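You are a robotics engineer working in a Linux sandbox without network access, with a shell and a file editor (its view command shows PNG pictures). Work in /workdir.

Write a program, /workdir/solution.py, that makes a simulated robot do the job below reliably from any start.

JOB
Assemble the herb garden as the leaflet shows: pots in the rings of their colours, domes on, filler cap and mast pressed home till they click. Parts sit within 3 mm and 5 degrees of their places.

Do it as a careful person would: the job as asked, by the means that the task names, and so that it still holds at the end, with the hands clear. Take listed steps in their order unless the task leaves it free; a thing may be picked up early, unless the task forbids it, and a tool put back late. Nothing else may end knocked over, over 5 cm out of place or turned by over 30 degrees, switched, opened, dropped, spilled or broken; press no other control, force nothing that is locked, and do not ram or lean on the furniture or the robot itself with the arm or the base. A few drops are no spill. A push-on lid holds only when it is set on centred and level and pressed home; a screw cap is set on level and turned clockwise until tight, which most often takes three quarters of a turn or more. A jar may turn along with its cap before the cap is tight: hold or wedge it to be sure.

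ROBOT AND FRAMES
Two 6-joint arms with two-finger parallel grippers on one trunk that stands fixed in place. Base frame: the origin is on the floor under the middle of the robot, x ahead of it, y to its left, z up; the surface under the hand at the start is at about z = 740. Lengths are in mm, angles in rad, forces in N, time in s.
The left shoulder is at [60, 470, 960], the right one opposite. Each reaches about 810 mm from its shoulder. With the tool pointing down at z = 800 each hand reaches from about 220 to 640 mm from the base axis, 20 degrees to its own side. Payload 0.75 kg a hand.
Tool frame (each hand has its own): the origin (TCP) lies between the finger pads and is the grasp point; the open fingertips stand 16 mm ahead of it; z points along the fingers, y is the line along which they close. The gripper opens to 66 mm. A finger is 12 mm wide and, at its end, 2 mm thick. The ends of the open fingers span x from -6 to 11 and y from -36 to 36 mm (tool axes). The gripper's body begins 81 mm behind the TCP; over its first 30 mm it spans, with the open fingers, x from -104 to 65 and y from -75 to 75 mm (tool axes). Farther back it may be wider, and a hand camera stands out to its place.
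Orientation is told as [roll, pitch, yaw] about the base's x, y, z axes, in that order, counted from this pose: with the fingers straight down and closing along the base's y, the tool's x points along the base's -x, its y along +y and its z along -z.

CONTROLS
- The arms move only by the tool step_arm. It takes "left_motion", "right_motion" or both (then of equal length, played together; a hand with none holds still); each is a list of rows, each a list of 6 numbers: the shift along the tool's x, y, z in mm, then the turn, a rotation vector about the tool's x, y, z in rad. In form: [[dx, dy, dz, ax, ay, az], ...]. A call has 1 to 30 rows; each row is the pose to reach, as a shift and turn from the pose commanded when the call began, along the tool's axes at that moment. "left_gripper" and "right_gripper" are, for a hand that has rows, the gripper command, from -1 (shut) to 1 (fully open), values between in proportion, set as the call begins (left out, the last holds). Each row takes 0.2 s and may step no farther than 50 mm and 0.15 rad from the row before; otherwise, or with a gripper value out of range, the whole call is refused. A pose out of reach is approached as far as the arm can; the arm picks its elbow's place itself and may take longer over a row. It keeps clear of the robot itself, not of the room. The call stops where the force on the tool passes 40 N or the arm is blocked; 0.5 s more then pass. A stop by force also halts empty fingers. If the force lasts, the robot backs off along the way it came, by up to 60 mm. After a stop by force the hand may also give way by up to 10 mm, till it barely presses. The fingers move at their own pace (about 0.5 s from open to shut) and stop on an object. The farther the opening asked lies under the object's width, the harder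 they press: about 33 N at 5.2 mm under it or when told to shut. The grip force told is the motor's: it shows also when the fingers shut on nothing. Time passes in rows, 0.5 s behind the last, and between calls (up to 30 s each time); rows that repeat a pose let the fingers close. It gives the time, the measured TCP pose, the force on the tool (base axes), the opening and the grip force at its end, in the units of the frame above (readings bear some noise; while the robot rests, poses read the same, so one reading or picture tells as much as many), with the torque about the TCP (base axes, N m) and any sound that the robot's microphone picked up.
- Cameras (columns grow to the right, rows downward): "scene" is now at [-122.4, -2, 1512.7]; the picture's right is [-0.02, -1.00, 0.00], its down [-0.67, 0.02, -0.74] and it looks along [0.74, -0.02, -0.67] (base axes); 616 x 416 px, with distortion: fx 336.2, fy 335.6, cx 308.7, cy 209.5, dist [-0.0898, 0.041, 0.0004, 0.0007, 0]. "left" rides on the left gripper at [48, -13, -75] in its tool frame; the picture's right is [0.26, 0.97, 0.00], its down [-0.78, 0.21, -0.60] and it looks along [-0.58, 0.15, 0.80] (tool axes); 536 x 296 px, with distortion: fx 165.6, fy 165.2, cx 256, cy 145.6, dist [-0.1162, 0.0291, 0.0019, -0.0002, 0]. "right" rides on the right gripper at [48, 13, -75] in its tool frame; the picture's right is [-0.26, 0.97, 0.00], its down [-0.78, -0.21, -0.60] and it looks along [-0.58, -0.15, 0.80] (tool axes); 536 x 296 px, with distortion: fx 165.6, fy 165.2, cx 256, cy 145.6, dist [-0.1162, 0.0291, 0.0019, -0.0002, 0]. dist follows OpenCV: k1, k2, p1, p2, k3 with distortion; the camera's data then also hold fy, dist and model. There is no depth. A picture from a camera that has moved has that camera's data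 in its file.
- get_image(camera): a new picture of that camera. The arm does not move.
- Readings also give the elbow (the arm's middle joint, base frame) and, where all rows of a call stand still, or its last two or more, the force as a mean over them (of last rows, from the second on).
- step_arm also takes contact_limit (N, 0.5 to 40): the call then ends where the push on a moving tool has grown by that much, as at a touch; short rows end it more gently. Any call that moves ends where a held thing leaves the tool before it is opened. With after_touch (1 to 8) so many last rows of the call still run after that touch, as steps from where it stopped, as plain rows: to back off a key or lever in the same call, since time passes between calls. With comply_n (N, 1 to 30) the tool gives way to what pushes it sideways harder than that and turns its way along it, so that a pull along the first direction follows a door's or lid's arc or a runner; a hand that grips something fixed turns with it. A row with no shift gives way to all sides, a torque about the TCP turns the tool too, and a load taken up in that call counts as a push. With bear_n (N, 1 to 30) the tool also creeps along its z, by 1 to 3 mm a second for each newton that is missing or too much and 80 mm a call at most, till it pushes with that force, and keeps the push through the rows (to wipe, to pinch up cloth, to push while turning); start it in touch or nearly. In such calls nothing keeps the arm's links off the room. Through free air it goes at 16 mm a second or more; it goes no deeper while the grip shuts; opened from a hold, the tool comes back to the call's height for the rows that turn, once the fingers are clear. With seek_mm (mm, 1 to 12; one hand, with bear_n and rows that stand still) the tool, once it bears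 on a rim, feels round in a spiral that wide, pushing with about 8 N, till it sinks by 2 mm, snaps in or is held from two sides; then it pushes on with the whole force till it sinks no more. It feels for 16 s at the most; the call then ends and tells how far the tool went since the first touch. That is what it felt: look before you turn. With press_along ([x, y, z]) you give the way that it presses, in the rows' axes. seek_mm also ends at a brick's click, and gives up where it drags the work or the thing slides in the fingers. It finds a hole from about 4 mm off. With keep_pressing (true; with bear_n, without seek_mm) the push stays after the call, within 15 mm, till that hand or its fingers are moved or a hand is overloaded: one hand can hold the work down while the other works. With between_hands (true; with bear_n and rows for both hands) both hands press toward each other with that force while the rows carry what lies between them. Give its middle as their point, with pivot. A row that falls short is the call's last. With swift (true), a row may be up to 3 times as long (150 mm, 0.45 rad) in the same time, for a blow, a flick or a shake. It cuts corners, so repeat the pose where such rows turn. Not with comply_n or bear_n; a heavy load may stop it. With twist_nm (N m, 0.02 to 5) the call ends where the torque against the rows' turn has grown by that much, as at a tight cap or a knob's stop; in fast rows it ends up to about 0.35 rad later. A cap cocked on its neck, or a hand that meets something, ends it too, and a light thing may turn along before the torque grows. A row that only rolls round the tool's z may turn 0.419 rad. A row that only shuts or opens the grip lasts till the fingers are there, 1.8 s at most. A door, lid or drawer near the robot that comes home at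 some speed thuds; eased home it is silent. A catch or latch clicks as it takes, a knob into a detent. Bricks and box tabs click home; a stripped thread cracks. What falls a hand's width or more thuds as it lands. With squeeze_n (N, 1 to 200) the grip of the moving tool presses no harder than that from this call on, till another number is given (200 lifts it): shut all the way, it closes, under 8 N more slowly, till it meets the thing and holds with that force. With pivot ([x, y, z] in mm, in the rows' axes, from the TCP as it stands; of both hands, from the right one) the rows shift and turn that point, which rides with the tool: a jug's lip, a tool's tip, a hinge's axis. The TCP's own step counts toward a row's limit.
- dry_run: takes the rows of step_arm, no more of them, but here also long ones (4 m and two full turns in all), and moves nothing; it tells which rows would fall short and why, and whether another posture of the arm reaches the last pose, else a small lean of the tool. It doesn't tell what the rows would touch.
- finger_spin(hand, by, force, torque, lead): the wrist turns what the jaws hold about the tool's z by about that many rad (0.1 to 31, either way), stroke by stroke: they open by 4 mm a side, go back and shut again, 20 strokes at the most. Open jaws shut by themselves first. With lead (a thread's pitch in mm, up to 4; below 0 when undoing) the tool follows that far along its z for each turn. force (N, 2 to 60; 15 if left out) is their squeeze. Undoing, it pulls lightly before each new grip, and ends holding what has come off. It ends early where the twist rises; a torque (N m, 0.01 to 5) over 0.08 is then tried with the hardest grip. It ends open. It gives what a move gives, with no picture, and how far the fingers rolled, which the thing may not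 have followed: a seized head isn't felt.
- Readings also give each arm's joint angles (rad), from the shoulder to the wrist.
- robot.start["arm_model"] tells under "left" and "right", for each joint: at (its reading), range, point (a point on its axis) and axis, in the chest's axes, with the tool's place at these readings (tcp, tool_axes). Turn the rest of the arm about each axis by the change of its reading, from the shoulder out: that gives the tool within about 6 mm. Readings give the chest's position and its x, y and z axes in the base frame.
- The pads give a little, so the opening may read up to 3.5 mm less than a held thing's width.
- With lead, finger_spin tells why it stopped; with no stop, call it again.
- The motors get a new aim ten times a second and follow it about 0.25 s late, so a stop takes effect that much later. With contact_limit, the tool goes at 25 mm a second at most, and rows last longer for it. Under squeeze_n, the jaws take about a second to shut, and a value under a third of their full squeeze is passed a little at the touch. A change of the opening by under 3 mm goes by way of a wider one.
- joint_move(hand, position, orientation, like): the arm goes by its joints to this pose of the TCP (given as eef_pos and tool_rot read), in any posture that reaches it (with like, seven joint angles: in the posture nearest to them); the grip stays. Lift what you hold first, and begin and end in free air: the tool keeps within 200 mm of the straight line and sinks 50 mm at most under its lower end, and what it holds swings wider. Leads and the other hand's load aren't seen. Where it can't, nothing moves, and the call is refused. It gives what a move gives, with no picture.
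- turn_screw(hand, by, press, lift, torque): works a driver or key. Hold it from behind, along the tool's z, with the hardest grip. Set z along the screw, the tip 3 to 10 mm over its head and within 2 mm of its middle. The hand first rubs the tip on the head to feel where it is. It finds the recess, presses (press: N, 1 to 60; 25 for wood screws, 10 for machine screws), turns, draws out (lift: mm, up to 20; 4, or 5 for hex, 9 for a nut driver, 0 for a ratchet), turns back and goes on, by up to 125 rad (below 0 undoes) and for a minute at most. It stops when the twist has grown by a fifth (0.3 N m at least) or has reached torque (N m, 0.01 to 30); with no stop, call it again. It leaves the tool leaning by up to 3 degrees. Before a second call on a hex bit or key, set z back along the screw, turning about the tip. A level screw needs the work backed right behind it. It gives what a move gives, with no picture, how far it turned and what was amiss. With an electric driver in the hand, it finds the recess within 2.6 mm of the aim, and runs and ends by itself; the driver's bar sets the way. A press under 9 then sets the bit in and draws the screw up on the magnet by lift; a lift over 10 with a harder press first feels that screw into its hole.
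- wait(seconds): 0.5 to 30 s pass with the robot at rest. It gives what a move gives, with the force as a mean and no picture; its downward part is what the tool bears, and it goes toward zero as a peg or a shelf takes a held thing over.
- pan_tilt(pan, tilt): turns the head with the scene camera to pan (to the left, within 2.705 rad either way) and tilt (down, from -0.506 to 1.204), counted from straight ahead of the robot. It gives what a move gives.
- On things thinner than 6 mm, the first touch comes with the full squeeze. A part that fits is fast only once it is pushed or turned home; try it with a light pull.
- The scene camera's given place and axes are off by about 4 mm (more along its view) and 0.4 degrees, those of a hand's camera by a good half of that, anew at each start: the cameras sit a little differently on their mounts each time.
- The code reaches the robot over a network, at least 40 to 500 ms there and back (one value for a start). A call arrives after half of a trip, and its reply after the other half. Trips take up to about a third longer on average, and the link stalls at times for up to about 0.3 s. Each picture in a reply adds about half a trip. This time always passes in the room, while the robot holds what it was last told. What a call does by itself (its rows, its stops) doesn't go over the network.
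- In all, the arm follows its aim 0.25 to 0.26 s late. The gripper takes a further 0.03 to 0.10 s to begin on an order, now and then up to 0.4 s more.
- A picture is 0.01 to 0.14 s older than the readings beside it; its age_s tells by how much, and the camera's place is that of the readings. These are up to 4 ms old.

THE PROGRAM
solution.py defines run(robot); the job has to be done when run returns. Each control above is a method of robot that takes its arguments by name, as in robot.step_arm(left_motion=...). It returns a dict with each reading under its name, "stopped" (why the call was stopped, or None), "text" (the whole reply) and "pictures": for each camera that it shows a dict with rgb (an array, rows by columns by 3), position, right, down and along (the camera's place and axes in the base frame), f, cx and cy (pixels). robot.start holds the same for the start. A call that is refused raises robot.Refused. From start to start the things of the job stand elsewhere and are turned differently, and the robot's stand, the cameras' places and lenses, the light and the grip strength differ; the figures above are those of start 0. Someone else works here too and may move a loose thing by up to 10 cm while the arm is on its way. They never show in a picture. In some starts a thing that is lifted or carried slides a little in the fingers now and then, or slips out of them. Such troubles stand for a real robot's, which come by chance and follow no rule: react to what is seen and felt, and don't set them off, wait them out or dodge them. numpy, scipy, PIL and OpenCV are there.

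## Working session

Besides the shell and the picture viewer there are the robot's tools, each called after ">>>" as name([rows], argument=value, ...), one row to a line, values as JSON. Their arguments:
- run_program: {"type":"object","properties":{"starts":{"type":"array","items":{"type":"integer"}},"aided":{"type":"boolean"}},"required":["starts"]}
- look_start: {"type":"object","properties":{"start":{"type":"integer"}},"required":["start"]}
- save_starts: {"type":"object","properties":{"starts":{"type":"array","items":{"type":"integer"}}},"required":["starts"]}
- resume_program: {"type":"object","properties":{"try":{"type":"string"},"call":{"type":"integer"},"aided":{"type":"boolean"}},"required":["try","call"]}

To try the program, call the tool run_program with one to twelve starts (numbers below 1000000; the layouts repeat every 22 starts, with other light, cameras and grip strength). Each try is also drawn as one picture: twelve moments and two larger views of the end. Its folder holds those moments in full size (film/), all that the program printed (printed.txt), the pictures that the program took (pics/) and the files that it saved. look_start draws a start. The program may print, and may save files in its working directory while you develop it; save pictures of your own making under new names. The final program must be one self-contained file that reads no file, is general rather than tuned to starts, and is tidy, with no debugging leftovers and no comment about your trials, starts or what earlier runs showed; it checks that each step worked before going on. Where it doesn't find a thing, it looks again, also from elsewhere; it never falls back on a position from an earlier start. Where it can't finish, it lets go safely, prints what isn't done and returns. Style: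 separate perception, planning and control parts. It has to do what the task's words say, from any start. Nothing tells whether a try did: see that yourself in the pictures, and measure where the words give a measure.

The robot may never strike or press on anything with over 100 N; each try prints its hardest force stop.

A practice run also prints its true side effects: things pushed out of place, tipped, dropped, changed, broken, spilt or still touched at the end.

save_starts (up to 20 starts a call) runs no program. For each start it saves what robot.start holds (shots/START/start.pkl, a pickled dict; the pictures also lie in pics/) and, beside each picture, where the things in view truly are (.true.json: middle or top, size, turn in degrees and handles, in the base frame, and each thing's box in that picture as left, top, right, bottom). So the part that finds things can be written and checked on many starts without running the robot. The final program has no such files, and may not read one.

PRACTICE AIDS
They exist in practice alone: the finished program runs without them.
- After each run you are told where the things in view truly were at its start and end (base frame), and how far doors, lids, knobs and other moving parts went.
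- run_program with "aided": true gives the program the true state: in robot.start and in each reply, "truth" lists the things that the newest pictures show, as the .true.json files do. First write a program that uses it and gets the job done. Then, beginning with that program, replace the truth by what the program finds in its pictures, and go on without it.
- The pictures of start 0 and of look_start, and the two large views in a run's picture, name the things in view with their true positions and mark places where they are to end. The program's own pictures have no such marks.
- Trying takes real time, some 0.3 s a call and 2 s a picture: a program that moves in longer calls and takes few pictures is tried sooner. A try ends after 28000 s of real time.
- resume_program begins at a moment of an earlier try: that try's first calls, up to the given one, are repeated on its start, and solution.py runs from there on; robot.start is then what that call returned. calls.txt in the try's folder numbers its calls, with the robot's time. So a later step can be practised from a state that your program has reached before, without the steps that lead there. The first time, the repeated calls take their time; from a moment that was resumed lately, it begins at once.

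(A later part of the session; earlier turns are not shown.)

```bash
cd /workdir; cat src/d_view.py src/e_handcam.py src/e_layout.py src/e_survey.py
```

```text
# ======================================================================
# Perception
# ======================================================================

GLARE = 0.35


class View:
    """One picture, the pose of its camera, and what stands in front of the things."""

    def __init__(self, picture, camera=None):
        self.rgb = np.asarray(picture["rgb"], np.float32)
        self.light = (self.rgb / 255) ** 2
        self.camera = self.camera_of(picture) if camera is None else camera
        self.focal = np.array([picture["f"], picture.get("fy", picture["f"])], float)
        self.centre = np.array([picture["cx"], picture["cy"]], float)
        self.dist = np.array(picture.get("dist", np.zeros(5)), float)
        self.blocked = np.zeros(self.rgb.shape[:2], bool)
        self.screens = []

    @staticmethod
    def camera_of(picture):
        u, _, v = np.linalg.svd(np.column_stack([picture[k] for k in ("right", "down", "along")]))
        return pose(picture["position"], u @ v)

    @property
    def eye(self):
        return self.camera[:3, 3]

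    def project(self, points):
        local = (points - self.eye) @ self.camera[:3, :3]
        flat = (local[..., :2] / np.maximum(local[..., 2:], 1e-3)).clip(-4, 4)
        x, y = flat[..., 0], flat[..., 1]
        k1, k2, p1, p2, k3 = self.dist
        r2 = x * x + y * y
        gain = 1 + r2 * (k1 + r2 * (k2 + r2 * k3))
        return self.centre + self.focal * np.stack([x * gain + 2 * p1 * x * y + p2 * (r2 + 2 * x * x),
                                                    y * gain + 2 * p2 * x * y + p1 * (r2 + 2 * y * y)], -1)

    def on_plane(self, pixels, z):
        """Where the rays through the pixels meet the level plane at height z."""
        flat = (np.asarray(pixels, float).reshape(-1, 1, 2) - self.centre) / self.focal
        flat = cv2.undistortPointsIter(flat, np.eye(3), self.dist, None, None, (1, 30, 0))[:, 0]
        rays = np.c_[flat, np.ones(len(flat))] @ self.camera[:3, :3].T
        return self.eye + rays * (z - self.eye[2]) / np.minimum(rays[:, 2:], -1e-3)

    def sight_slack(self, point):
        """One picture tells well whether two things line up sideways, less well in height, and poorly in depth."""
        sight = point - self.eye
        return np.c_[np.r_[0.1 * sight, 0, 0, 0], np.r_[1.5 * unit(np.cross(np.cross(sight, Z), sight)), 0, 0, 0]]

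    def is_open(self, pixels):
        column, row = np.moveaxis(np.rint(pixels).astype(int), -1, 0)
        height, width = self.blocked.shape
        inside = (column > 1) & (column < width - 2) & (row > 1) & (row < height - 2)
        return inside & ~self.blocked[row.clip(0, height - 1), column.clip(0, width - 1)]

    def sample(self, image, pixels):
        shape = pixels.shape[:-1]
        grid = pixels.astype(np.float32).reshape(len(pixels), -1, 2)
        values = cv2.remap(image, grid, None, cv2.INTER_LINEAR, borderMode=cv2.BORDER_REPLICATE)
        return values.reshape(*shape, *image.shape[2:])


class Outline:
    """The edge points of a posed shape that a view can show."""

    def __init__(self, view, shape, T):
        self.view, self.T = view, T
        rows, seen = shape.seen_from(apply(inv(T), view.eye))
        points = apply(T, rows[:, :3])
        seen &= view.is_open(view.project(points))
        for screen, where in view.screens:
            back = inv(where)
            seen &= ~screen.hides(apply(back, points), apply(back, view.eye), 1.0)
        rows, self.points = rows[seen], points[seen]
        self.pixels = view.project(self.points)
        self.flow = np.stack([view.project(self.points + 0.05 * a) - self.pixels for a in (X, Y, Z)], -1) / 0.05
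        tangent, outward = (np.einsum("nij,nj->ni", self.flow, rows[:, k:k + 3] @ T[:3, :3].T) for k in (3, 6))
        self.tint = rows[:, 9:12]
        self.weight = rows[:, 12] * (shape.spacing * np.linalg.norm(tangent, axis=1) / 2).clip(0.2, 1)
        normal = unit(tangent[:, ::-1] * (1, -1))
        self.normal = normal * np.where((normal * outward).sum(1) < 0, -1, 1)[:, None]

    def __len__(self):
        return len(self.points)

    def jacobian(self):
        """How far each point moves across its edge for a small twist of the pose."""
        push = np.einsum("ni,nij->nj", self.normal, self.flow)
        return np.c_[push, np.cross(self.points - self.T[:3, 3], push)]

    def responses(self, reach):
        """Offsets across the edge, and at each one the edge's likeness and slope."""
        offsets = np.arange(-reach - 2, reach + 2.01, 0.5)
        line = self.pixels[:, None] + offsets[:, None] * self.normal[:, None]
        along = self.normal[:, None, ::-1] * (0.7, -0.7)
        light = sum(self.view.sample(self.view.light, line + k * along) for k in (-1, 0, 1)) / 3
        log = np.log(255 * np.sqrt(light) + 12) + 0.6 * light ** 6  # the camera flattens the highlights
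        step = log[:, :-4] - log[:, 4:]
        drop = np.einsum("nsc,nc->ns", step, self.tint)
        drop = np.where(self.tint.any(1)[:, None], drop, 1.5 * np.linalg.norm(step, axis=2))
        likeness = (drop / (np.abs(drop) + 0.4)).clip(0) * self.view.is_open(line[:, 2:-2])
        slope = np.linalg.norm(light[:, 1:-3] - light[:, 3:-1], axis=2)
        level = np.sqrt(light[:, 2:-2].mean(2)) + 0.03
        return offsets[2:-2], likeness * slope / (slope + 0.05 * level), slope

    def match(self, reach):
        """The offset of the likeliest edge within reach of each point, and how clear it is."""
        offsets, likeness, slope = self.responses(reach)
        before, here, after = slope[:, :-2], slope[:, 1:-1], slope[:, 2:]
        clarity = likeness[:, 1:-1] * ((here >= before) & (here > after))
        best = (clarity * np.exp(-0.5 * (offsets[1:-1] / reach) ** 2)).argmax(1)
        at = np.arange(len(best)), best
        bend = np.minimum(before[at] - 2 * here[at] + after[at], -1e-6)
        return offsets[1:-1][best] + (0.25 * (before[at] - after[at]) / bend).clip(-0.3, 0.3), clarity[at]

    def glare(self, offsets):
        """For edges at those offsets: 1 where the inner side is blown out, -1 where the outer side is, else 0."""
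        sides = self.pixels[:, None] + (offsets[:, None] + (-1.5, 1.5))[..., None] * self.normal[:, None]
        inner, outer = self.view.sample(self.view.rgb, sides).mean(2).T
        return np.sign(inner - outer) * ((np.maximum(inner, outer) - 220) / 20).clip(0, 1)


class Fit:
    """A pose, its root covariance, and the share and number of edge points that bear it out."""

    def __init__(self, T, slack=np.zeros((6, 6)), support=0.0, count=0):
        self.T, self.slack, self.support, self.count = T, slack, support, count

    def weight(self):
        return self.support * self.count

    def loosened(self, play):
        return Fit(self.T, np.linalg.cholesky(self.slack @ self.slack.T + play @ play.T))

    def carrying(self, relative, play):
        """What to expect of a thing that sits on this one, with some play."""
        T = self.T @ relative
        lever = np.eye(6)
        lever[:3, 3:] = np.cross(T[:3, 3] - self.T[:3, 3], np.eye(3))
        return Fit(T, lever @ self.slack).loosened(play)


def refine(views, shape, start, prior, reaches=(4, 3, 2, 1.5, 1.5)):
    """Fit the shape's edges from the start pose on, held loosely to the prior.

    Blown-out faces look larger than they are; by how many pixels is the seventh unknown.
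    """
    T, fit = start, prior
    stiffness = block_diag(inv(prior.slack @ prior.slack.T), 1 / GLARE ** 2)
    for reach in reaches:
        outlines = [o for o in (Outline(view, shape, T) for view in views) if len(o)]
        if sum(map(len, outlines)) < 8:
            return Fit(prior.T, prior.slack)
        matches = [o.match(reach) for o in outlines]
        offset, clarity = np.hstack(matches)
        jacobian = np.vstack([np.c_[o.jacobian(), o.glare(m[0])] for o, m in zip(outlines, matches)])
        weight = np.hstack([o.weight for o in outlines])
        pull, step = stiffness @ np.r_[twist_between(T, prior.T), GLARE], np.r_[np.zeros(6), GLARE]
        for width in np.geomspace(reach * 0.6, max(0.4, reach * 0.25), 4):
            miss = offset - jacobian @ step
            trust = weight * clarity * (clarity > 0.08) / (1 + (miss / width) ** 2) ** 2 / 0.6 ** 2
            normal = jacobian.T @ (jacobian * trust[:, None]) + stiffness
            step = np.linalg.solve(normal, jacobian.T @ (trust * offset) + pull)
        T = nudged(T, step[:6])
        good = (clarity > 0.15) & (np.abs(offset - jacobian @ step) < 0.9)
        slack = np.linalg.cholesky(inv(0.3 * normal + 0.7 * stiffness)[:6, :6])
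        fit = Fit(T, slack, float(weight @ good / weight.sum()), int(good.sum()))
    return fit


def likely_starts(views, shape, prior, slack, count=4):
    """The few poses around the prior whose edges the pictures bear out best, by a random search."""
    draws = np.random.default_rng(0).normal(size=(3000, 6)) * np.linspace(0.2, 1.3, 3000)[:, None]
    tables = []
    for outline in (Outline(view, shape, prior) for view in views):
        if len(outline):
            gain = outline.jacobian() @ slack
            reach = int(np.clip(3 * np.linalg.norm(gain, axis=1).max(), 4, 40))
            table = cv2.GaussianBlur(outline.responses(reach)[1].astype(np.float32), (9, 1), 1.6)
            tables.append((gain, table * outline.weight[:, None]))
    if not tables:
        return [prior]

    def merit(samples):
        total = -0.1 * (samples ** 2).sum(1)
        for gain, table in tables:
            cell = np.rint(2 * samples @ gain.T + table.shape[1] // 2).astype(int).clip(0, table.shape[1] - 1)
            total += table[np.arange(len(table)), cell].sum(1)
        return total

    leaders = draws[np.argsort(-merit(draws))[:12]]
    for scale in (0.5, 0.3, 0.15, 0.08):
        trials = leaders[:, None] + scale * draws[::30]
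        leaders = trials[np.arange(12), merit(trials.reshape(-1, 6)).reshape(12, -1).argmax(1)]
    gain, chosen = np.vstack([gain for gain, _ in tables]), []
    for leader in leaders[np.argsort(-merit(leaders))]:
        if all(np.abs(gain @ (leader - other)).mean() > 1.2 for other in chosen):
            chosen.append(leader)
    return [nudged(prior, slack @ leader) for leader in chosen[:count]]


def locate(views, shape, prior):
    """The best fit of the shape near the prior."""
    def merit(fit):
        stray = np.linalg.solve(prior.slack, twist_between(prior.T, fit.T))
        return fit.support - 0.003 * stray @ stray

    starts = [prior.T] + likely_starts(views, shape, prior.T, prior.slack)
    return max((refine(views, shape, start, prior) for start in starts), key=merit)


class HandCamera:
    """Knows where a hand's camera truly sits on the gripper and which pixels the fingers hide."""

    def __init__(self, picture, tool, opening):
        self.given = inv(tool) @ View.camera_of(picture)
        view = View(picture, self.given)
        fingers = locate([view], finger_outline(opening), Fit(np.eye(4), slack_of(2, 2.4, 0.2, 0.2)))
        self.mount = inv(fingers.T) @ self.given if fingers.support > 0.6 else self.given
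        self.size = view.rgb.shape[1::-1]
        pixels = np.stack(np.meshgrid(*(np.arange(0.5, n, 2) for n in self.size)), -1)
        view.camera = pose(rotation=rot(X * np.pi))
        self.rays = apply(self.mount @ view.camera, view.on_plane(pixels, -200))
        self.masks = {}

    def finger_mask(self, opening):
        opening = round(opening)
        if opening not in self.masks:
            hidden = np.zeros(len(self.rays), bool)
            for mirror, piece in itertools.product(((1, 1, 1), (1, -1, 1)), FINGER):
                hidden |= piece.hides(self.rays * mirror - Y * opening / 2,
                                      self.mount[:3, 3] * mirror - Y * opening / 2, 0.3)
            small = hidden.reshape(-1, self.size[0] // 2).astype(np.uint8)
            self.masks[opening] = cv2.dilate(cv2.resize(small, self.size, interpolation=cv2.INTER_NEAREST),
                                             np.ones((3, 3))) > 0
        return self.masks[opening]

    def read_tool(self, picture):
        """The pose that the arm's readings gave the tool when the picture was taken."""
        return View.camera_of(picture) @ inv(self.given)

    def view(self, picture, tool, opening):
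        view = View(picture, tool @ self.mount)
        view.blocked = self.finger_mask(opening)
        view.tool = tool
        return view


class Layout:
    """Where each thing is believed to be, which parts have been handled, and which are fitted."""

    TOOL_SLACK = slack_of(2.0, 2.0, 0.7, 0.7)
    PLAY = slack_of(0.7, 0.3, 0.3, 0.3)

    def __init__(self):
        self.where = {}
        self.handled = set()
        self.fitted = []

    def things(self, *without):
        return [(SHAPES[name], T) for name, T in self.where.items() if name not in without]

    def seat(self, name):
        return self.where[PARTS[name].base] @ PARTS[name].seat

    def on_table(self, name):
        return name in self.where and SHAPES[name].lowest(self.where[name]) < TABLE_Z + 9

    def put(self, name, T):
        """Note a thing's pose; the fitted parts move with the trough."""
        if name == "trough":
            for rider in self.fitted:
                self.where[rider] = T @ inv(self.where[name]) @ self.where[rider]
        self.where[name] = T

    def correct(self, name, T):
        """Take over a sighting's place and heading; the thing rests as it did."""
        self.put(name, slid(self.where[name], T))

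    def expected(self, view, name, doubt):
        return Fit(view.tool, self.TOOL_SLACK).carrying(inv(view.tool) @ self.where[name],
                                                        slack_of(doubt, 0.1, 0.1, doubt / 3))

    def fit(self, view, name, prior, screens=()):
        view.screens = self.things(name) + list(screens)
        return locate([view], SHAPES[name], prior)

    def sight(self, view, name, doubt=2.0, screens=()):
        """Find a thing in a hand's picture, with the help of what it sits on; doubt is in mm.

        Gives None where the picture should show the thing plainly and does not.
        """
        base = self.sight(view, PARTS[name].base, doubt, screens) if name in self.fitted else None
        prior = base.carrying(PARTS[name].seat, self.PLAY) if base else self.expected(view, name, doubt)
        fit = self.fit(view, name, prior, screens)
        if fit.support > (0.33 if base else 0.45) and fit.count > 20:
            return fit
        is_hidden = len(Outline(view, SHAPES[name], prior.T)) < 70
        return prior if is_hidden and (base or name not in self.fitted) else None

    def track(self, view, name, anchor, slack, loose, screens=(), sags=(0,)):
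        """Find a part within the slack of an anchor pose, or within the loose slack if it has tipped, slid or sagged.

        The anchor has a slack of its own and takes its share of what the picture shows.
        Gives the part's pose with its slack against the anchor, and the anchor's pose; or None.
        """
        fit = self.fit(view, name, anchor.loosened(slack), screens)
        if fit.support < 0.8:
            reach = anchor.loosened(loose).slack
            wide = [self.fit(view, name, Fit(lifted(anchor.T, -sag), reach), screens) for sag in sags]
            best = max(wide, key=Fit.weight)
            if best.support > fit.support + 0.1 and best.weight() > 1.35 * fit.weight():
                fit, slack = self.fit(view, name, Fit(best.T, reach), screens), loose
        if fit.support < 0.35 or fit.count < 15:
            return None
        own = slack @ slack.T
        total = own + anchor.slack @ anchor.slack.T
        share, moved = own @ inv(total), twist_between(anchor.T, fit.T)
        remaining = own - share @ (total - fit.slack @ fit.slack.T) @ share.T
        return Fit(fit.T, np.linalg.cholesky(remaining), fit.support), nudged(anchor.T, moved - share @ moved)


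def slip_slack(tool, held):
    """How a held part may shift between the flat pads: along them, and about the line they close on."""
    spread = np.kron(np.eye(2), tool[:3, :3]) @ np.diag([4, 0.3, 4, 0.4 * DEG, 7 * DEG, 0.4 * DEG])
    return Fit(tool @ pose(PINCH), spread).carrying(pose(-PINCH) @ held, slack_of(1.5, 1.5, 1.0, 1.0)).slack


def squared(held, grip):
    """A gripped part's pose in the tool once the pads have centred it and lined it up."""
    pinch = held @ grip @ pose(PINCH)
    return pose(pinch[:3, 3] * (1, 0, 1), turn_between(pinch[:3, 1], Y) @ pinch[:3, :3]) @ inv(grip @ pose(PINCH))


# Colours as log(red / green), log(blue / green) and log brightness, counted from the shaded table's; and their spreads.
COLOURS = {
    "table": ((0.0, 0.0, 0.0), (0.07, 0.07, 0.35)),
    "sunlit": ((0.08, 0.02, 0.45), (0.06, 0.07, 0.25)),
    "pale": ((0.24, 0.09, 0.45), (0.06, 0.09, 0.25)),
    "wood": ((0.36, -0.1, 0.3), (0.06, 0.09, 0.25)),
    "black": ((0.17, 0.15, -0.95), (0.12, 0.12, 0.4)),
    "green": ((-0.43, -0.42, -0.7), (0.16, 0.2, 0.4)),
    "yellow": ((0.39, -0.97, -0.2), (0.12, 0.25, 0.4)),
    "purple": ((0.54, 0.71, -0.6), (0.18, 0.22, 0.4)),
    "blue": ((-0.35, 0.62, -0.15), (0.2, 0.2, 0.4)),
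    "orange": ((0.56, -0.38, 0.1), (0.12, 0.14, 0.3)),
}


class Overview:
    """Searches the whole table in one view, by the colours of the things' marks and then by their edges."""

    CELL = 3
    BORDER = 90
    XS = np.arange(200, 910, 2 * CELL)
    YS = np.arange(-620, 621, 2 * CELL)

    def __init__(self, view):
        self.view = view
        log = np.log(view.rgb + 12)
        pixels = view.project(lattice(self.XS[15:-20:3], self.YS[25:-25:3], (TABLE_Z,)))
        samples = view.sample(log, pixels[view.is_open(pixels)][None])[0]
        greenness = samples[:, 1] - samples[:, 0]
        log -= np.median(samples[greenness >= np.median(greenness)], axis=0)
        features = np.dstack([log[..., 0] - log[..., 1], log[..., 2] - log[..., 1], log.mean(2)])
        likeness = {name: np.exp(-0.5 * (((features - middle) / spread) ** 2).sum(2))
                    for name, (middle, spread) in COLOURS.items()}
        self.maps = {name: value / (sum(likeness.values()) + 0.02) for name, value in likeness.items()}
        self.maps["table"] += self.maps["sunlit"]
        width = int(30 * view.focal[0] / (1.4 * (view.eye[2] - TABLE_Z))) | 1
        self.maps["glint"] = (cv2.morphologyEx(log[..., 0], cv2.MORPH_TOPHAT, np.ones((width, width))) / 0.3).clip(0, 1)
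        self.unknown = view.blocked.astype(np.uint8)
        self.plans = {}

    def cover(self, shape, T):
        """Take a thing's pixels out of the search."""
        self.view.screens.append((shape, T))
        for solid in shape.solids:
            corners = np.rint(self.view.project(apply(T, solid.points))).astype(np.int32)
            cv2.fillConvexPoly(self.unknown, cv2.convexHull(corners), 1)
        self.plans.clear()

    def plan(self, colour, z):
        """How well the picture shows the colour over each cell of the level plane at height z."""
        if (colour, z) not in self.plans:
            xs, ys = (axis[0] + self.CELL * np.arange(-self.BORDER, 2 * len(axis) + self.BORDER)
                      for axis in (self.XS, self.YS))
            pixels = self.view.project(np.dstack([*np.meshgrid(xs, ys, indexing="ij"), np.full((len(xs), len(ys)), z)]))
            known = np.where(self.unknown, 0.15, self.maps[colour]).astype(np.float32)
            self.plans[colour, z] = np.where(self.view.is_open(pixels), self.view.sample(known, pixels), 0.15)
        return self.plans[colour, z]

    def scores(self, shape, rest):
        """How well the marks fit, up to 1, when the shape rests like that at each place on the table."""
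        total = 0.0
        for colour, weight, points in shape.marks:
            for x, y, z in apply(rest, points):
                i, j = self.BORDER + round(x / self.CELL), self.BORDER + round(y / self.CELL)
                plan = self.plan(colour, 2 * round(z / 2))
                total = total + weight / len(points) * plan[i:i + 2 * len(self.XS):2, j:j + 2 * len(self.YS):2]
        return total / sum(max(weight, 0) for _, weight, _ in shape.marks)

    def find(self, shape, tilt, yaws, least):
        """The likeliest fit of the shape resting at that tilt whose edges have at least that support, or None."""
        rest = shape.resting(tilt)
        rests = [upright(0, 0, 0, yaw * DEG) @ rest for yaw in yaws]
        scores = np.array([self.scores(shape, rest) for rest in rests])
        best, most = None, 0.0
        for _ in range(24 if tilt else 12):
            k, i, j = np.unravel_index(scores.argmax(), scores.shape)
            if scores[k, i, j] < max(0.4, most - 0.95):
                break
            guess = shifted(rests[k], (self.XS[i], self.YS[j], 0))
            fit = locate([self.view], shape, Fit(guess, slack_of(6, 0.1, 0.1, 5)))
            if fit.support > least and fit.count > 15 and scores[k, i, j] + fit.support > most:
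                best, most = fit, scores[k, i, j] + fit.support
                best.T = slid(guess, fit.T)
            scores[np.abs(np.subtract(yaws, yaws[k])) < 13, max(i - 4, 0):i + 5, max(j - 4, 0):j + 5] = -1
        return best

    def find_thing(self, name, may_have_fallen):
        """The pose of the thing, or None. Of the ways to rest that fit well, the one that explains most counts."""
        yaws, least = SEARCHES[name]
        fits = [self.find(SHAPES[name], 0, yaws, least)]
        if may_have_fallen:
            step = 15 if len(yaws) == 1 else 6
            fits += [self.find(SHAPES[name], tilt, yaws if tilt == 180 else range(0, 360, step), 0.6)
                     for tilt in PARTS[name].tilts if tilt]
        fits = [fit for fit in fits if fit]
        good = [fit for fit in fits if all(fit.support > other.support - 0.07 for other in fits)]
        return max(good, key=lambda fit: fit.count).T if good else None


# The things that stand on the table, the plainest first: their possible yaws, and the support that they need.
SEARCHES = {
    "trough": (range(-150, -29, 5), 0.42),
    "deck": (range(0, 360, 6), 0.6),
    **{colour + " pot": ((0,), 0.55) for colour in RING_XY},
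    "float": ((0,), 0.6),
    "cap": ((0,), 0.65),
    "holder": (range(0, 90, 15), 0.6),
    "lamp": (range(0, 360, 6), 0.6),
    "leaflet": (range(-130, -49, 5), 0.3),
    "mast": (range(0, 90, 15), 0.7),
    **{colour + " dome": ((0,), 0.72) for colour in RING_XY},
}


def seems_moved(layout, view, screens, name):
    """Whether the view should show the thing at its noted place and does not."""
    T, view.screens = layout.where[name], layout.things(name) + screens
    fit = refine([view], SHAPES[name], T, Fit(T, slack_of(4, 0.1, 0.1, 2)), (3, 2, 1.5))
    shift = twist_between(T, fit.T)
    in_sight = len(Outline(view, SHAPES[name], T)) > 30
    return in_sight and (fit.support < 0.42 or norm(shift[:3]) + 100 * norm(shift[3:]) > 14)


def mast_in_holder(layout, view):
    """The pose of the mast if the view shows it standing in its holder, or None."""
    if "holder" not in layout.where:
        return None
    fit = locate([view], MAST, Fit(lifted(layout.where["holder"], 8), slack_of(3, 0.1, 0.7, 1)))
    return levelled(fit.T, TABLE_Z + 8) if fit.support > 0.65 else None


def search(layout, view, screens, names):
    """Look for the named things all over the table; gives those that the view does not show."""
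    view.screens = []
    overview, missing = Overview(view), []
    for shape, T in screens + layout.things(*names, *(layout.fitted if "trough" in names else [])):
        overview.cover(shape, T)
    for name in (name for name in SEARCHES if name in names):
        T = mast_in_holder(layout, view) if name == "mast" else None
        if T is None and (name != "mast" or name in layout.handled):
            T = overview.find_thing(name, name in layout.handled)
        if T is None:
            missing.append(name)
            continue
        layout.put(name, T)
        for thing in [name] + (layout.fitted if name == "trough" else []):
            overview.cover(SHAPES[thing], layout.where[thing])
    return missing
```

```bash
cd /workdir; cat src/f_kinematics.py src/g_routes.py src/h_calibration.py src/i_choices.py
```

```text
# ======================================================================
# Planning
# ======================================================================

SHOULDER = {"left": np.array([60.0, 470.0, 960.0]), "right": np.array([60.0, -470.0, 960.0])}
UPPER_ARM = np.array([60.0, 0.0, 300.0])
FOREARM = 300.0
HAND = 200.0
FLANGE = np.array([[0.0, 0, 1], [0, 1, 0], [-1, 0, 0]])
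JOINT_LOW = np.array([-3.05, -1.81, 0.035, -3.05, -1.83, -3.05])
JOINT_HIGH = np.array([3.05, 1.22, 3.10, 3.05, 2.19, 3.05])


def chain(side, q):
    """The tool's pose, and each joint's point and axis, at the joint angles q."""
    hand = 1.0 if side == "right" else -1.0
    steps = ((hand * Z, 0.0, 0 * X), (Y, 0.0, UPPER_ARM), (Y, -np.pi / 2, FOREARM * X),
             (hand * X, 0.0, 0 * X), (Y, 0.0, 0 * X), (hand * X, 0.0, HAND * X))
    place, turn, points, axes = SHOULDER[side], np.eye(3), [], []
    for angle, (axis, zero, link) in zip(q, steps):
        points.append(place)
        axes.append(turn @ axis)
        turn = turn @ rot(axis * (angle + zero))
        place = place + turn @ link
    return pose(place, turn @ FLANGE), np.array(points), np.array(axes)


def arm_jacobian(side, q):
    tool, points, axes = chain(side, q)
    return np.vstack([np.cross(axes, tool[:3, 3] - points).T, axes.T])


def joint_angles(side, tool, near):
    """The joint angles nearest to `near` that reach the pose, or None."""
    hand = 1.0 if side == "right" else -1.0
    wrist = tool[:3, 3] - HAND * tool[:3, 2] - SHOULDER[side]
    upper, span = norm(UPPER_ARM), norm(wrist)
    if not 100 < span < upper + FOREARM:
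        return None
    crook = np.arctan2(UPPER_ARM[0], UPPER_ARM[2])
    bend = np.arccos((span ** 2 - upper ** 2 - FOREARM ** 2) / (2 * upper * FOREARM))
    lean = np.arctan2(norm(wrist[:2]), wrist[2]) - np.arctan2(FOREARM * np.sin(bend), upper + FOREARM * np.cos(bend))
    heading = np.arctan2(wrist[1], wrist[0])
    m = (rot(Z * heading) @ rot(Y * (lean + bend - np.pi / 2))).T @ tool[:3, :3] @ FLANGE.T
    options = [np.array([hand * heading, lean - crook, bend + crook,
                         hand * np.arctan2(flip * m[1, 0], -flip * m[2, 0]),
                         flip * np.arccos(np.clip(m[0, 0], -1, 1)),
                         hand * np.arctan2(flip * m[0, 1], flip * m[0, 2])]) for flip in (1, -1)]
    q = min(options, key=lambda option: norm(option - near))
    return q if (q > JOINT_LOW).all() and (q < JOINT_HIGH).all() else None


def gravity_torque(side, q):
    """Roughly what each joint bears (N m) of the arm's weight."""
    tool, points, axes = chain(side, q)
    weights = ((2, points[1:3].mean(0), 8.0), (3, points[2:4].mean(0), 8.0), (6, apply(tool, (-15, 0, -115)), 7.0))
    torque = np.zeros(6)
    for carriers, place, newtons in weights:
        torque[:carriers] += (np.cross(place - points, -Z * newtons) * axes).sum(1)[:carriers] / 1000
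    return torque


REACH = 597.0
EASY_REACH = 575.0
CRUISE_Z = TABLE_Z + 125
ROUTE_MARGIN = 30.0


def bearing(side, point):
    return float(np.arctan2(*(point[:2] - SHOULDER[side][:2])[::-1]))


def stretch(side, tool):
    return norm(tool[:3, 3] - HAND * tool[:3, 2] - SHOULDER[side])


def posture(side, tool, near=np.array([0.0, 0, 1.5, 0, 1.2, 0]), spare=1.0):
    """Joint angles for the pose that keep some reserve (spare from 0 to 1) to the arm's limits, or None."""
    wrist = tool[:3, 3] - HAND * tool[:3, 2] - SHOULDER[side]
    if not 250 + 30 * spare < norm(wrist) < REACH + 7 * (1 - spare) or norm(wrist[:2]) < 170 + 30 * spare:
        return None
    q = joint_angles(side, tool, near)
    if q is None or abs(q[4]) < 0.1 * spare or np.minimum(q - JOINT_LOW, JOINT_HIGH - q).min() < 0.03 * spare:
        return None
    return q


def drawn_in(side, tool, limit=EASY_REACH, least=0.0):
    """The pose, shifted level toward the shoulder as far as it takes to reach it."""
    wrist = tool[:3, 3] - HAND * tool[:3, 2] - SHOULDER[side]
    excess = norm(wrist[:2]) - np.sqrt(max(limit ** 2 - wrist[2] ** 2, 1.0))
    return shifted(tool, -max(excess, least) * unit(wrist * (1, 1, 0)))


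def viewpoint(side, target, distance, heading, lean, spin=0.0):
    """A tool pose whose camera has the target in the clear, ahead of the fingers."""
    tool = leaning((0, 0, 0), heading, lean, spin)
    camera = np.array([48, 13 if side == "right" else -13, -75])
    return drawn_in(side, shifted(tool, target - apply(tool, camera + distance * (rot(-Y * 18 * DEG) @ Z))))


def straight(start, goal, step=25.0):
    """The poses after the start on the straight way to the goal."""
    twist = twist_between(start, goal)
    count = int(max(1, np.ceil(norm(twist[:3]) / step), np.ceil(norm(twist[3:]) / (0.004 * step))))
    return [nudged(start, twist * k / count) for k in range(1, count + 1)]


def follow(side, q, poses, spare=1.0):
    """The joint angles that go through the poses without a jump, or None."""
    path = []
    for tool in poses:
        following = posture(side, tool, q, spare)
        if following is None or np.abs(following - q).max() > 0.45:
            return None
        path.append(q := following)
    return path


def finger_points():
    lines = [((x0, y0, 15.6), (x1, y1, z1)) for x0, x1, z1 in ((-3, -25, -52), (3.6, 0, -48), (9.5, 21, -40))
             for y0, y1 in ((0, 5.5), (3.2, 26.5))]
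    blade = np.vstack([np.linspace(a, b, 9) for a, b in lines])
    return np.vstack([blade, lattice((-20, 3, 26), (7, 26.5), (-55, -70))])


FINGER_POINTS = finger_points()
HAND_BALLS = np.array([(x, y, -96, 17) for x in (-25, 0, 25) for y in np.linspace(-60, 60, 6)]
                      + [(48, y, -86, 19) for y in (-13, 13)]
                      + [(x, y, z, 20) for x in (-55, -85) for y in (-12, 12) for z in (-100, -130)]
                      + [(0, 0, -140, 45), (0, 0, -195, 45)], float)


def arm_balls(side, q, opening, cargo=None):
    """Rows of x, y, z and radius that cover the arm and its cargo (points in the tool frame)."""
    tool, points, _ = chain(side, q)
    finger = FINGER_POINTS + Y * opening / 2
    dots = np.vstack([finger, finger * (1, -1, 1)] + ([] if cargo is None else [cargo]))
    links = np.vstack([np.linspace(points[1], points[2], 5)[1:], np.linspace(points[2], points[3], 6)])
    return np.vstack([np.c_[apply(tool, dots), np.zeros(len(dots))],
                      np.c_[apply(tool, HAND_BALLS[:, :3]), HAND_BALLS[:, 3]],
                      np.c_[links, np.full(len(links), 42.0)]])


def clearance(things, centres, radii=0.0):
    """How far each ball is from the posed shapes, up to 50 mm."""
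    radii = np.broadcast_to(radii, len(centres))
    gap = np.full(len(centres), 50.0)
    for shape, T in things:
        (low, high), local = shape.bounds, apply(inv(T), centres)
        near = np.flatnonzero(np.maximum.reduce([*(low - local).T, *(local - high).T]) < radii + 50)
        if len(near):
            distance = np.min([solid.distance(local[near]) for solid in shape.solids], axis=0)
            gap[near] = np.minimum(gap[near], distance - radii[near])
    return gap


class Room:
    """What an arm must keep clear of: the table, its own stand, posed shapes and the other arm."""

    def __init__(self, things, other_arm):
        self.things = things + [(STAND, np.eye(4))]
        self.other_arm = other_arm[other_arm[:, 3] > 0]

    def gaps(self, balls):
        """The least clearance of each set of balls."""
        balls = np.asarray(balls)
        centres, radii = balls[..., :3].reshape(-1, 3), balls[..., 3].ravel()
        apart = (cdist(centres, self.other_arm[:, :3]) - self.other_arm[:, 3]).min(1) - 15
        gap = np.minimum(clearance(self.things, centres, radii), np.minimum(apart, centres[:, 2] - TABLE_Z) - radii)
        return gap.reshape(len(balls), -1).min(1)


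def leg(side, q, last):
    """Joint angles on to the last: on the straight way, or by the joints where the wrist would turn over on it."""
    path = follow(side, q, straight(chain(side, q)[0], chain(side, last)[0]), 0.5)
    if path is None or not np.allclose(path[-1], last):
        path = list(np.linspace(q, last, 2 + int(np.abs(last - q).max() / 0.07))[1:])
    return path


def route(side, q, goal, room, opening, cargo):
    """Joint angles along a way to the goal that keeps clear of the room, or None."""
    start, last = chain(side, q)[0], posture(side, goal, spare=0.5)
    if last is None:
        return None
    near = norm((goal - start)[:2, 3]) < 60
    ways = [[last]] if near or min(start[2, 3], goal[2, 3]) > CRUISE_Z else []
    lifts = [(rise, back) for rise in (0, 40, 80, 130, 200, 280) for back in (0, 60, 140)]
    for rise, back in sorted(lifts, key=lambda lift: lift[0] + 1.5 * lift[1]):
        height = min(max(start[2, 3], goal[2, 3], 0 if near else CRUISE_Z) + rise, 1120)
        above = [posture(side, drawn_in(side, lifted(T, max(height - T[2, 3], 0)), REACH - 10, back), like, 0.5)
                 for T, like in ((start, q), (goal, last))]
        ways += [[above[1], last], [above[0], last], above + [last]]
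    ends = [arm_balls(side, end, opening, cargo) for end in (q, last)]
    first_gap, last_gap = room.gaps(ends)
    best, least_lack = None, 0.6
    for way in ways:
        if any(stop is None for stop in way):
            continue
        path = [q]
        for stop in way:
            path += leg(side, path[-1], stop)
        dense = np.array([p for a, b in zip(path, path[1:]) for p in ((a + b) / 2, b)])
        balls = np.array([arm_balls(side, p, opening, cargo) for p in dense])
        tips = balls[:, 0, :3]
        near_start = first_gap - 2 + 0.15 * np.linalg.norm(tips - ends[0][0, :3], axis=1)
        near_goal = last_gap - 2 + 0.15 * np.linalg.norm(tips - ends[1][0, :3], axis=1)
        wanted = np.minimum(ROUTE_MARGIN, np.minimum(near_start, near_goal))
        lack = ((wanted - room.gaps(balls)) / np.maximum(wanted, 4.0)).max()
        if lack <= 0:
            return path[1:]
        if lack < least_lack:
            best, least_lack = path[1:], lack
    return best


class Calibration:
    """Finds both arms' joint offsets from sightings of the trough, which stands level on the table."""

    OFFSET_SPREAD = np.array([1.2, 1.2, 1.2, 3.0, 2.0, 3.0]) * DEG
    NOISE = np.array([1.0, 1.0, 1.2, 0.3 * DEG, 0.3 * DEG, 0.3 * DEG])

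    def __init__(self, trough):
        self.prior = np.r_[np.zeros(12), trough[:2, 3], yaw_of(trough)]
        self.spread = np.r_[self.OFFSET_SPREAD, self.OFFSET_SPREAD, 9.0, 9.0, 1.0 * DEG]
        self.state, self.covariance = self.prior, np.diag(self.spread ** 2)
        self.sightings = []

    def offsets(self, side, state=None):
        state = self.state if state is None else state
        return state[:6] if side == "left" else state[6:12]

    def trough(self, state=None):
        x, y, yaw = (self.state if state is None else state)[12:]
        return upright(x, y, TABLE_Z, yaw)

    def is_settled(self, side):
        return sum(seen[0] == side for seen in self.sightings) >= 3

    def _miss(self, state, side, read_q, relative):
        tool = chain(side, read_q + self.offsets(side, state))[0]
        return twist_between(self.trough(state), tool @ relative)

    def _gains(self, function):
        return np.array([(function(self.state + step) - function(self.state)) / step.sum()
                         for step in np.diag(self.spread * 1e-3)]).T

    def expected(self, side, read_q):
        """Where the trough should appear from these joint readings."""
        relative = inv(chain(side, read_q + self.offsets(side))[0]) @ self.trough()
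        gains = self._gains(lambda state: self._miss(state, side, read_q, relative))
        covariance = gains @ self.covariance @ gains.T + np.diag((2 * self.NOISE) ** 2)
        return Fit(self.trough(), np.linalg.cholesky(covariance))

    def add(self, side, read_q, tool, fit):
        spread = np.hypot(self.NOISE, np.linalg.norm(fit.slack, axis=1))
        self.sightings.append((side, read_q, inv(tool) @ fit.T, spread))
        for _ in range(5):
            trust = [1 / noise / np.sqrt(1 + np.mean((self._miss(self.state, *seen) / noise) ** 2) / 4)
                     for *seen, noise in self.sightings]

            def misses(state):
                return np.concatenate([(state - self.prior) / self.spread]
                                      + [self._miss(state, *s[:3]) * w for s, w in zip(self.sightings, trust)])

            gains = self._gains(misses)
            self.covariance = inv(gains.T @ gains)
            self.state = self.state - self.covariance @ gains.T @ misses(self.state)


HOVER = 22.0
REGRASPS = 4


def backed(tool, distance):
    """The pose on the way in to a grip, which runs between straight down and along the fingers."""
    return shifted(tool, distance * unit(Z - tool[:3, 2]))


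def effort(side, poses, room, opening):
    """How awkward the poses are for the arm; infinite if one is out of reach or touches something."""
    postures = [posture(side, poses[0])]
    if postures[0] is None or follow(side, postures[0], straight(poses[0], poses[-1])) is None:
        return np.inf
    postures += [posture(side, tool, postures[0]) for tool in poses[1:]]
    if any(q is None for q in postures):
        return np.inf
    gap = room.gaps([arm_balls(side, q, opening) for q in postures]).min()
    if gap < 0.5:
        return np.inf
    q, wrist_bend = postures[0], min(abs(q[4]) for q in postures)
    strain = (max(max(stretch(side, tool) for tool in poses) - 540, 0) / 25) ** 2 + (max(q[1] - 1.02, 0) / 0.06) ** 2
    return strain + 8 * np.exp(-gap / 4) + 0.4 * (q[3] ** 2 + q[5] ** 2) + 0.1 / wrist_bend ** 2


def easiest(options, cost):
    """The least cost and the option that has it."""
    costs = [cost(option) for option in options]
    return min(costs), options[int(np.argmin(costs))]


def taking_effort(side, tool, room, opening):
    return effort(side, [tool, lifted(tool, 45), backed(tool, 20), backed(tool, 45), backed(tool, 70)], room, opening)


def best_turn(part, seat, held, room):
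    """The effort and the turn of the part with which it is best set on its seat."""
    def cost(turn):
        tool = seat @ turn @ inv(held)
        return effort(part.hand, [tool, backed(tool, 20), backed(tool, 50), lifted(tool, part.entry + HOVER)],
                      room, grip_width(part.shape, inv(held)) + 8)

    return easiest(part.turns, cost)


def best_grip(part, lies, seat, room):
    """The effort and the tool's pose in the part's frame that serve best both to take it and to set it."""
    plans = []
    for rank, grip in enumerate(part.grips):
        opening = grip_width(part.shape, grip) + 12
        taking, turn = easiest(part.turns, lambda t: taking_effort(part.hand, lies @ t @ grip, room, opening))
        plans.append((0.4 * rank + taking + best_turn(part, seat, inv(grip), room)[0], turn @ grip))
        if plans[-1][0] < 0.4 * rank + 1.0:
            break
    return min(plans, key=lambda plan: plan[0])


def best_touch(side, point, room):
    """The effort and the tool's pose with which the shut fingertips best come down on the point."""
    tools = [leaning(point, bearing(side, point), lean * DEG) @ pose(-FINGERTIP) for lean in (15, 25, 35, 45)]
    return easiest(tools, lambda tool: taking_effort(side, tool, room, 0))


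def best_viewpoint(side, target, distance, turn, lean, room):
    """A clear viewpoint near the one that is turned so far from the arm's own bearing."""
    def candidate(change):
        extra_turn, extra_lean, extra_distance = change
        return viewpoint(side, target, distance + extra_distance,
                         bearing(side, target) + turn + extra_turn * DEG, lean + extra_lean * DEG)

    def cost(change):
        q = posture(side, candidate(change))
        gap = -1 if q is None else room.gaps([arm_balls(side, q, 66)])[0]
        return np.inf if gap < 12 else norm(np.divide(change, (15, 10, 20))) + max(30 - gap, 0) / 4

    for leans in ((0, -10, 10, 20), (-25, -40, -55)):
        least, change = easiest(list(itertools.product((0, -15, 15, -30, 30), leans, (0, 20, 45, 80))), cost)
        if least < np.inf:
            return candidate(change)
    return None


def clear_spots(side, room, count=4):
    """The roomiest spots of the table within easy reach, some way apart."""
    spots = np.array([SHOULDER[side] * (1, 1, 0) + (reach * np.cos(angle), reach * np.sin(angle), TABLE_Z + 20)
                      for reach in (430, 480, 380, 530, 330, 580) for angle in np.arange(-1.1, 1.15, 0.1)])
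    spots, chosen = spots[np.abs(spots[:, 1]) < 450], []
    for spot in spots[np.argsort(-clearance(room.things, spots, 100.0), kind="stable")]:
        if all(norm(spot - other) > 110 for other in chosen):
            chosen.append(spot)
    return chosen[:count]


class Regrasp:
    """Plans how a part that cannot be fitted as it lies is set down anew, several times over if need be.

    For each grip and each place on the table it works out the effort that still lies ahead from there.
    """

    def __init__(self, part, seat, room):
        self.part, self.room, self.grips = part, room, part.grips + part.spare_grips
        outline = part.shape.hull_points()
        stops = [(upright(*spot[:2], 0, yaw * DEG) @ part.shape.resting(tilt), 5 + 2 * rank)
                 for spot in clear_spots(part.hand, room) for yaw in range(0, 360, 30)
                 for rank, tilt in enumerate(part.tilts)]
        stops = [stop for stop in stops if clearance(room.things, apply(stop[0], outline)).min() > 20]
        self.places, tolls = [place for place, _ in stops], [toll for _, toll in stops]
        quarter_turns = part.turns[::max(len(part.turns) // 4, 1)]
        reaching = np.reshape([self.best_tool(place, grip, quarter_turns[:4 if abs(place[2, 2]) < 0.9 else 1])[0]
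                               for place in self.places for grip in self.grips], (-1, len(self.grips)))
        self.after_grip = np.r_[[rank / 2 + best_turn(part, seat, inv(grip), room)[0]
                                 for rank, grip in enumerate(part.grips)], [np.inf] * len(part.spare_grips)]
        for _ in range(REGRASPS):
            self.after_place = tolls + (reaching + self.after_grip).min(1)
            self.after_grip = np.vstack([self.after_grip, reaching + self.after_place[:, None]]).min(0)

    def best_tool(self, place, grip, turns):
        """The effort and the tool's pose with which the part is best gripped like that at the place."""
        tools = [place @ turn @ grip for turn in turns]
        from_above = [tool for tool in tools if tool[2, 2] < -0.4 and abs(tool[2, 1]) < 0.55]
        if not from_above:
            return np.inf, None
        opening = grip_width(self.part.shape, grip) + 12
        return easiest(from_above, lambda tool: taking_effort(self.part.hand, tool, self.room, opening))

    def next_grip(self, lies):
        """The tool's pose in the part's frame by which to take it, or None."""
        options = [self.best_tool(lies, grip, self.part.turns) for grip in self.grips]
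        costs = self.after_grip + [cost for cost, _ in options]
        return inv(lies) @ options[costs.argmin()][1] if costs.min() < np.inf else None

    def as_it_hangs(self, tool, held):
        """The place and the tool's pose that bring the held part down on a clear spot without tipping it."""
        side, shape = self.part.hand, self.part.shape

        def on(spot):
            lies = pose(spot, rot(Z * (bearing(side, spot) - bearing(side, tool[:3, 3]))) @ (tool @ held)[:3, :3])
            return shifted(lies, (*(spot - shape.middle(lies))[:2], TABLE_Z - shape.lowest(lies)))

        def cost(place):
            gap = clearance(self.room.things, apply(place, shape.hull_points())).min()
            return taking_effort(side, place @ inv(held), self.room, 66) + max(20 - gap, 0)

        _, place = easiest([on(spot) for spot in clear_spots(side, self.room)], cost)
        return place, place @ inv(held)

    def next_place(self, tool, held):
        """The place where to set the held part down and the tool's pose for it; any place, if none leads on.

        Where the fingers would meet the table first, they let go just above it.
        """
        best, least = self.as_it_hangs(tool, held), np.inf
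        places = sorted(zip(self.places, self.after_place.clip(0, 200)), key=lambda pair: pair[1])
        for drop, (place, ahead) in itertools.product((0, 8), places):
            if ahead + 10 * drop < least:
                cost, there = self.best_tool(lifted(place, drop), inv(held), self.part.turns)
                if ahead + 10 * drop + cost < least:
                    best, least = (place, there), ahead + 10 * drop + cost
        return best


def farthest_reach(trough):
    """The most that an arm must stretch to fit a part with the trough standing there."""
    where, most = {"trough": trough}, 0.0
    for name, part in PARTS.items():
        where[name] = where[part.base] @ part.seat
        above = lifted(where[name], part.entry + HOVER)
        turns = part.turns[::max(len(part.turns) // 8, 1)]
        most = max(most, min(stretch(part.hand, above @ turn @ grip) for turn in turns for grip in part.grips[:2]))
    return most


def best_trough_place(start, things):
    """Where to draw the trough so that both arms reach all of it and it touches nothing on its way."""
    outline = TROUGH.hull_points()

    def cost(goal):
        twist = twist_between(start, goal)
        return (max(farthest_reach(goal) - 545, 0) / 10) ** 2 + norm(twist[:3]) / 80 + (twist[5] / (15 * DEG)) ** 2

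    def crowding(goal):
        way = np.vstack([apply(T, outline) for T in straight(start, goal, 40)])
        return (max(22 - clearance(things, way).min(), 0) / 4) ** 2

    goals = [upright(x, y, TABLE_Z, yaw * DEG)
             for x in range(360, 431, 14) for y in range(-50, 31, 10) for yaw in range(-114, -83, 6)]
    best, least = start, cost(start)
    for own, goal in sorted(((cost(goal), goal) for goal in goals), key=lambda pair: pair[0]):
        if own < least and own + crowding(goal) < least:
            best, least = goal, own + crowding(goal)
    return best
```

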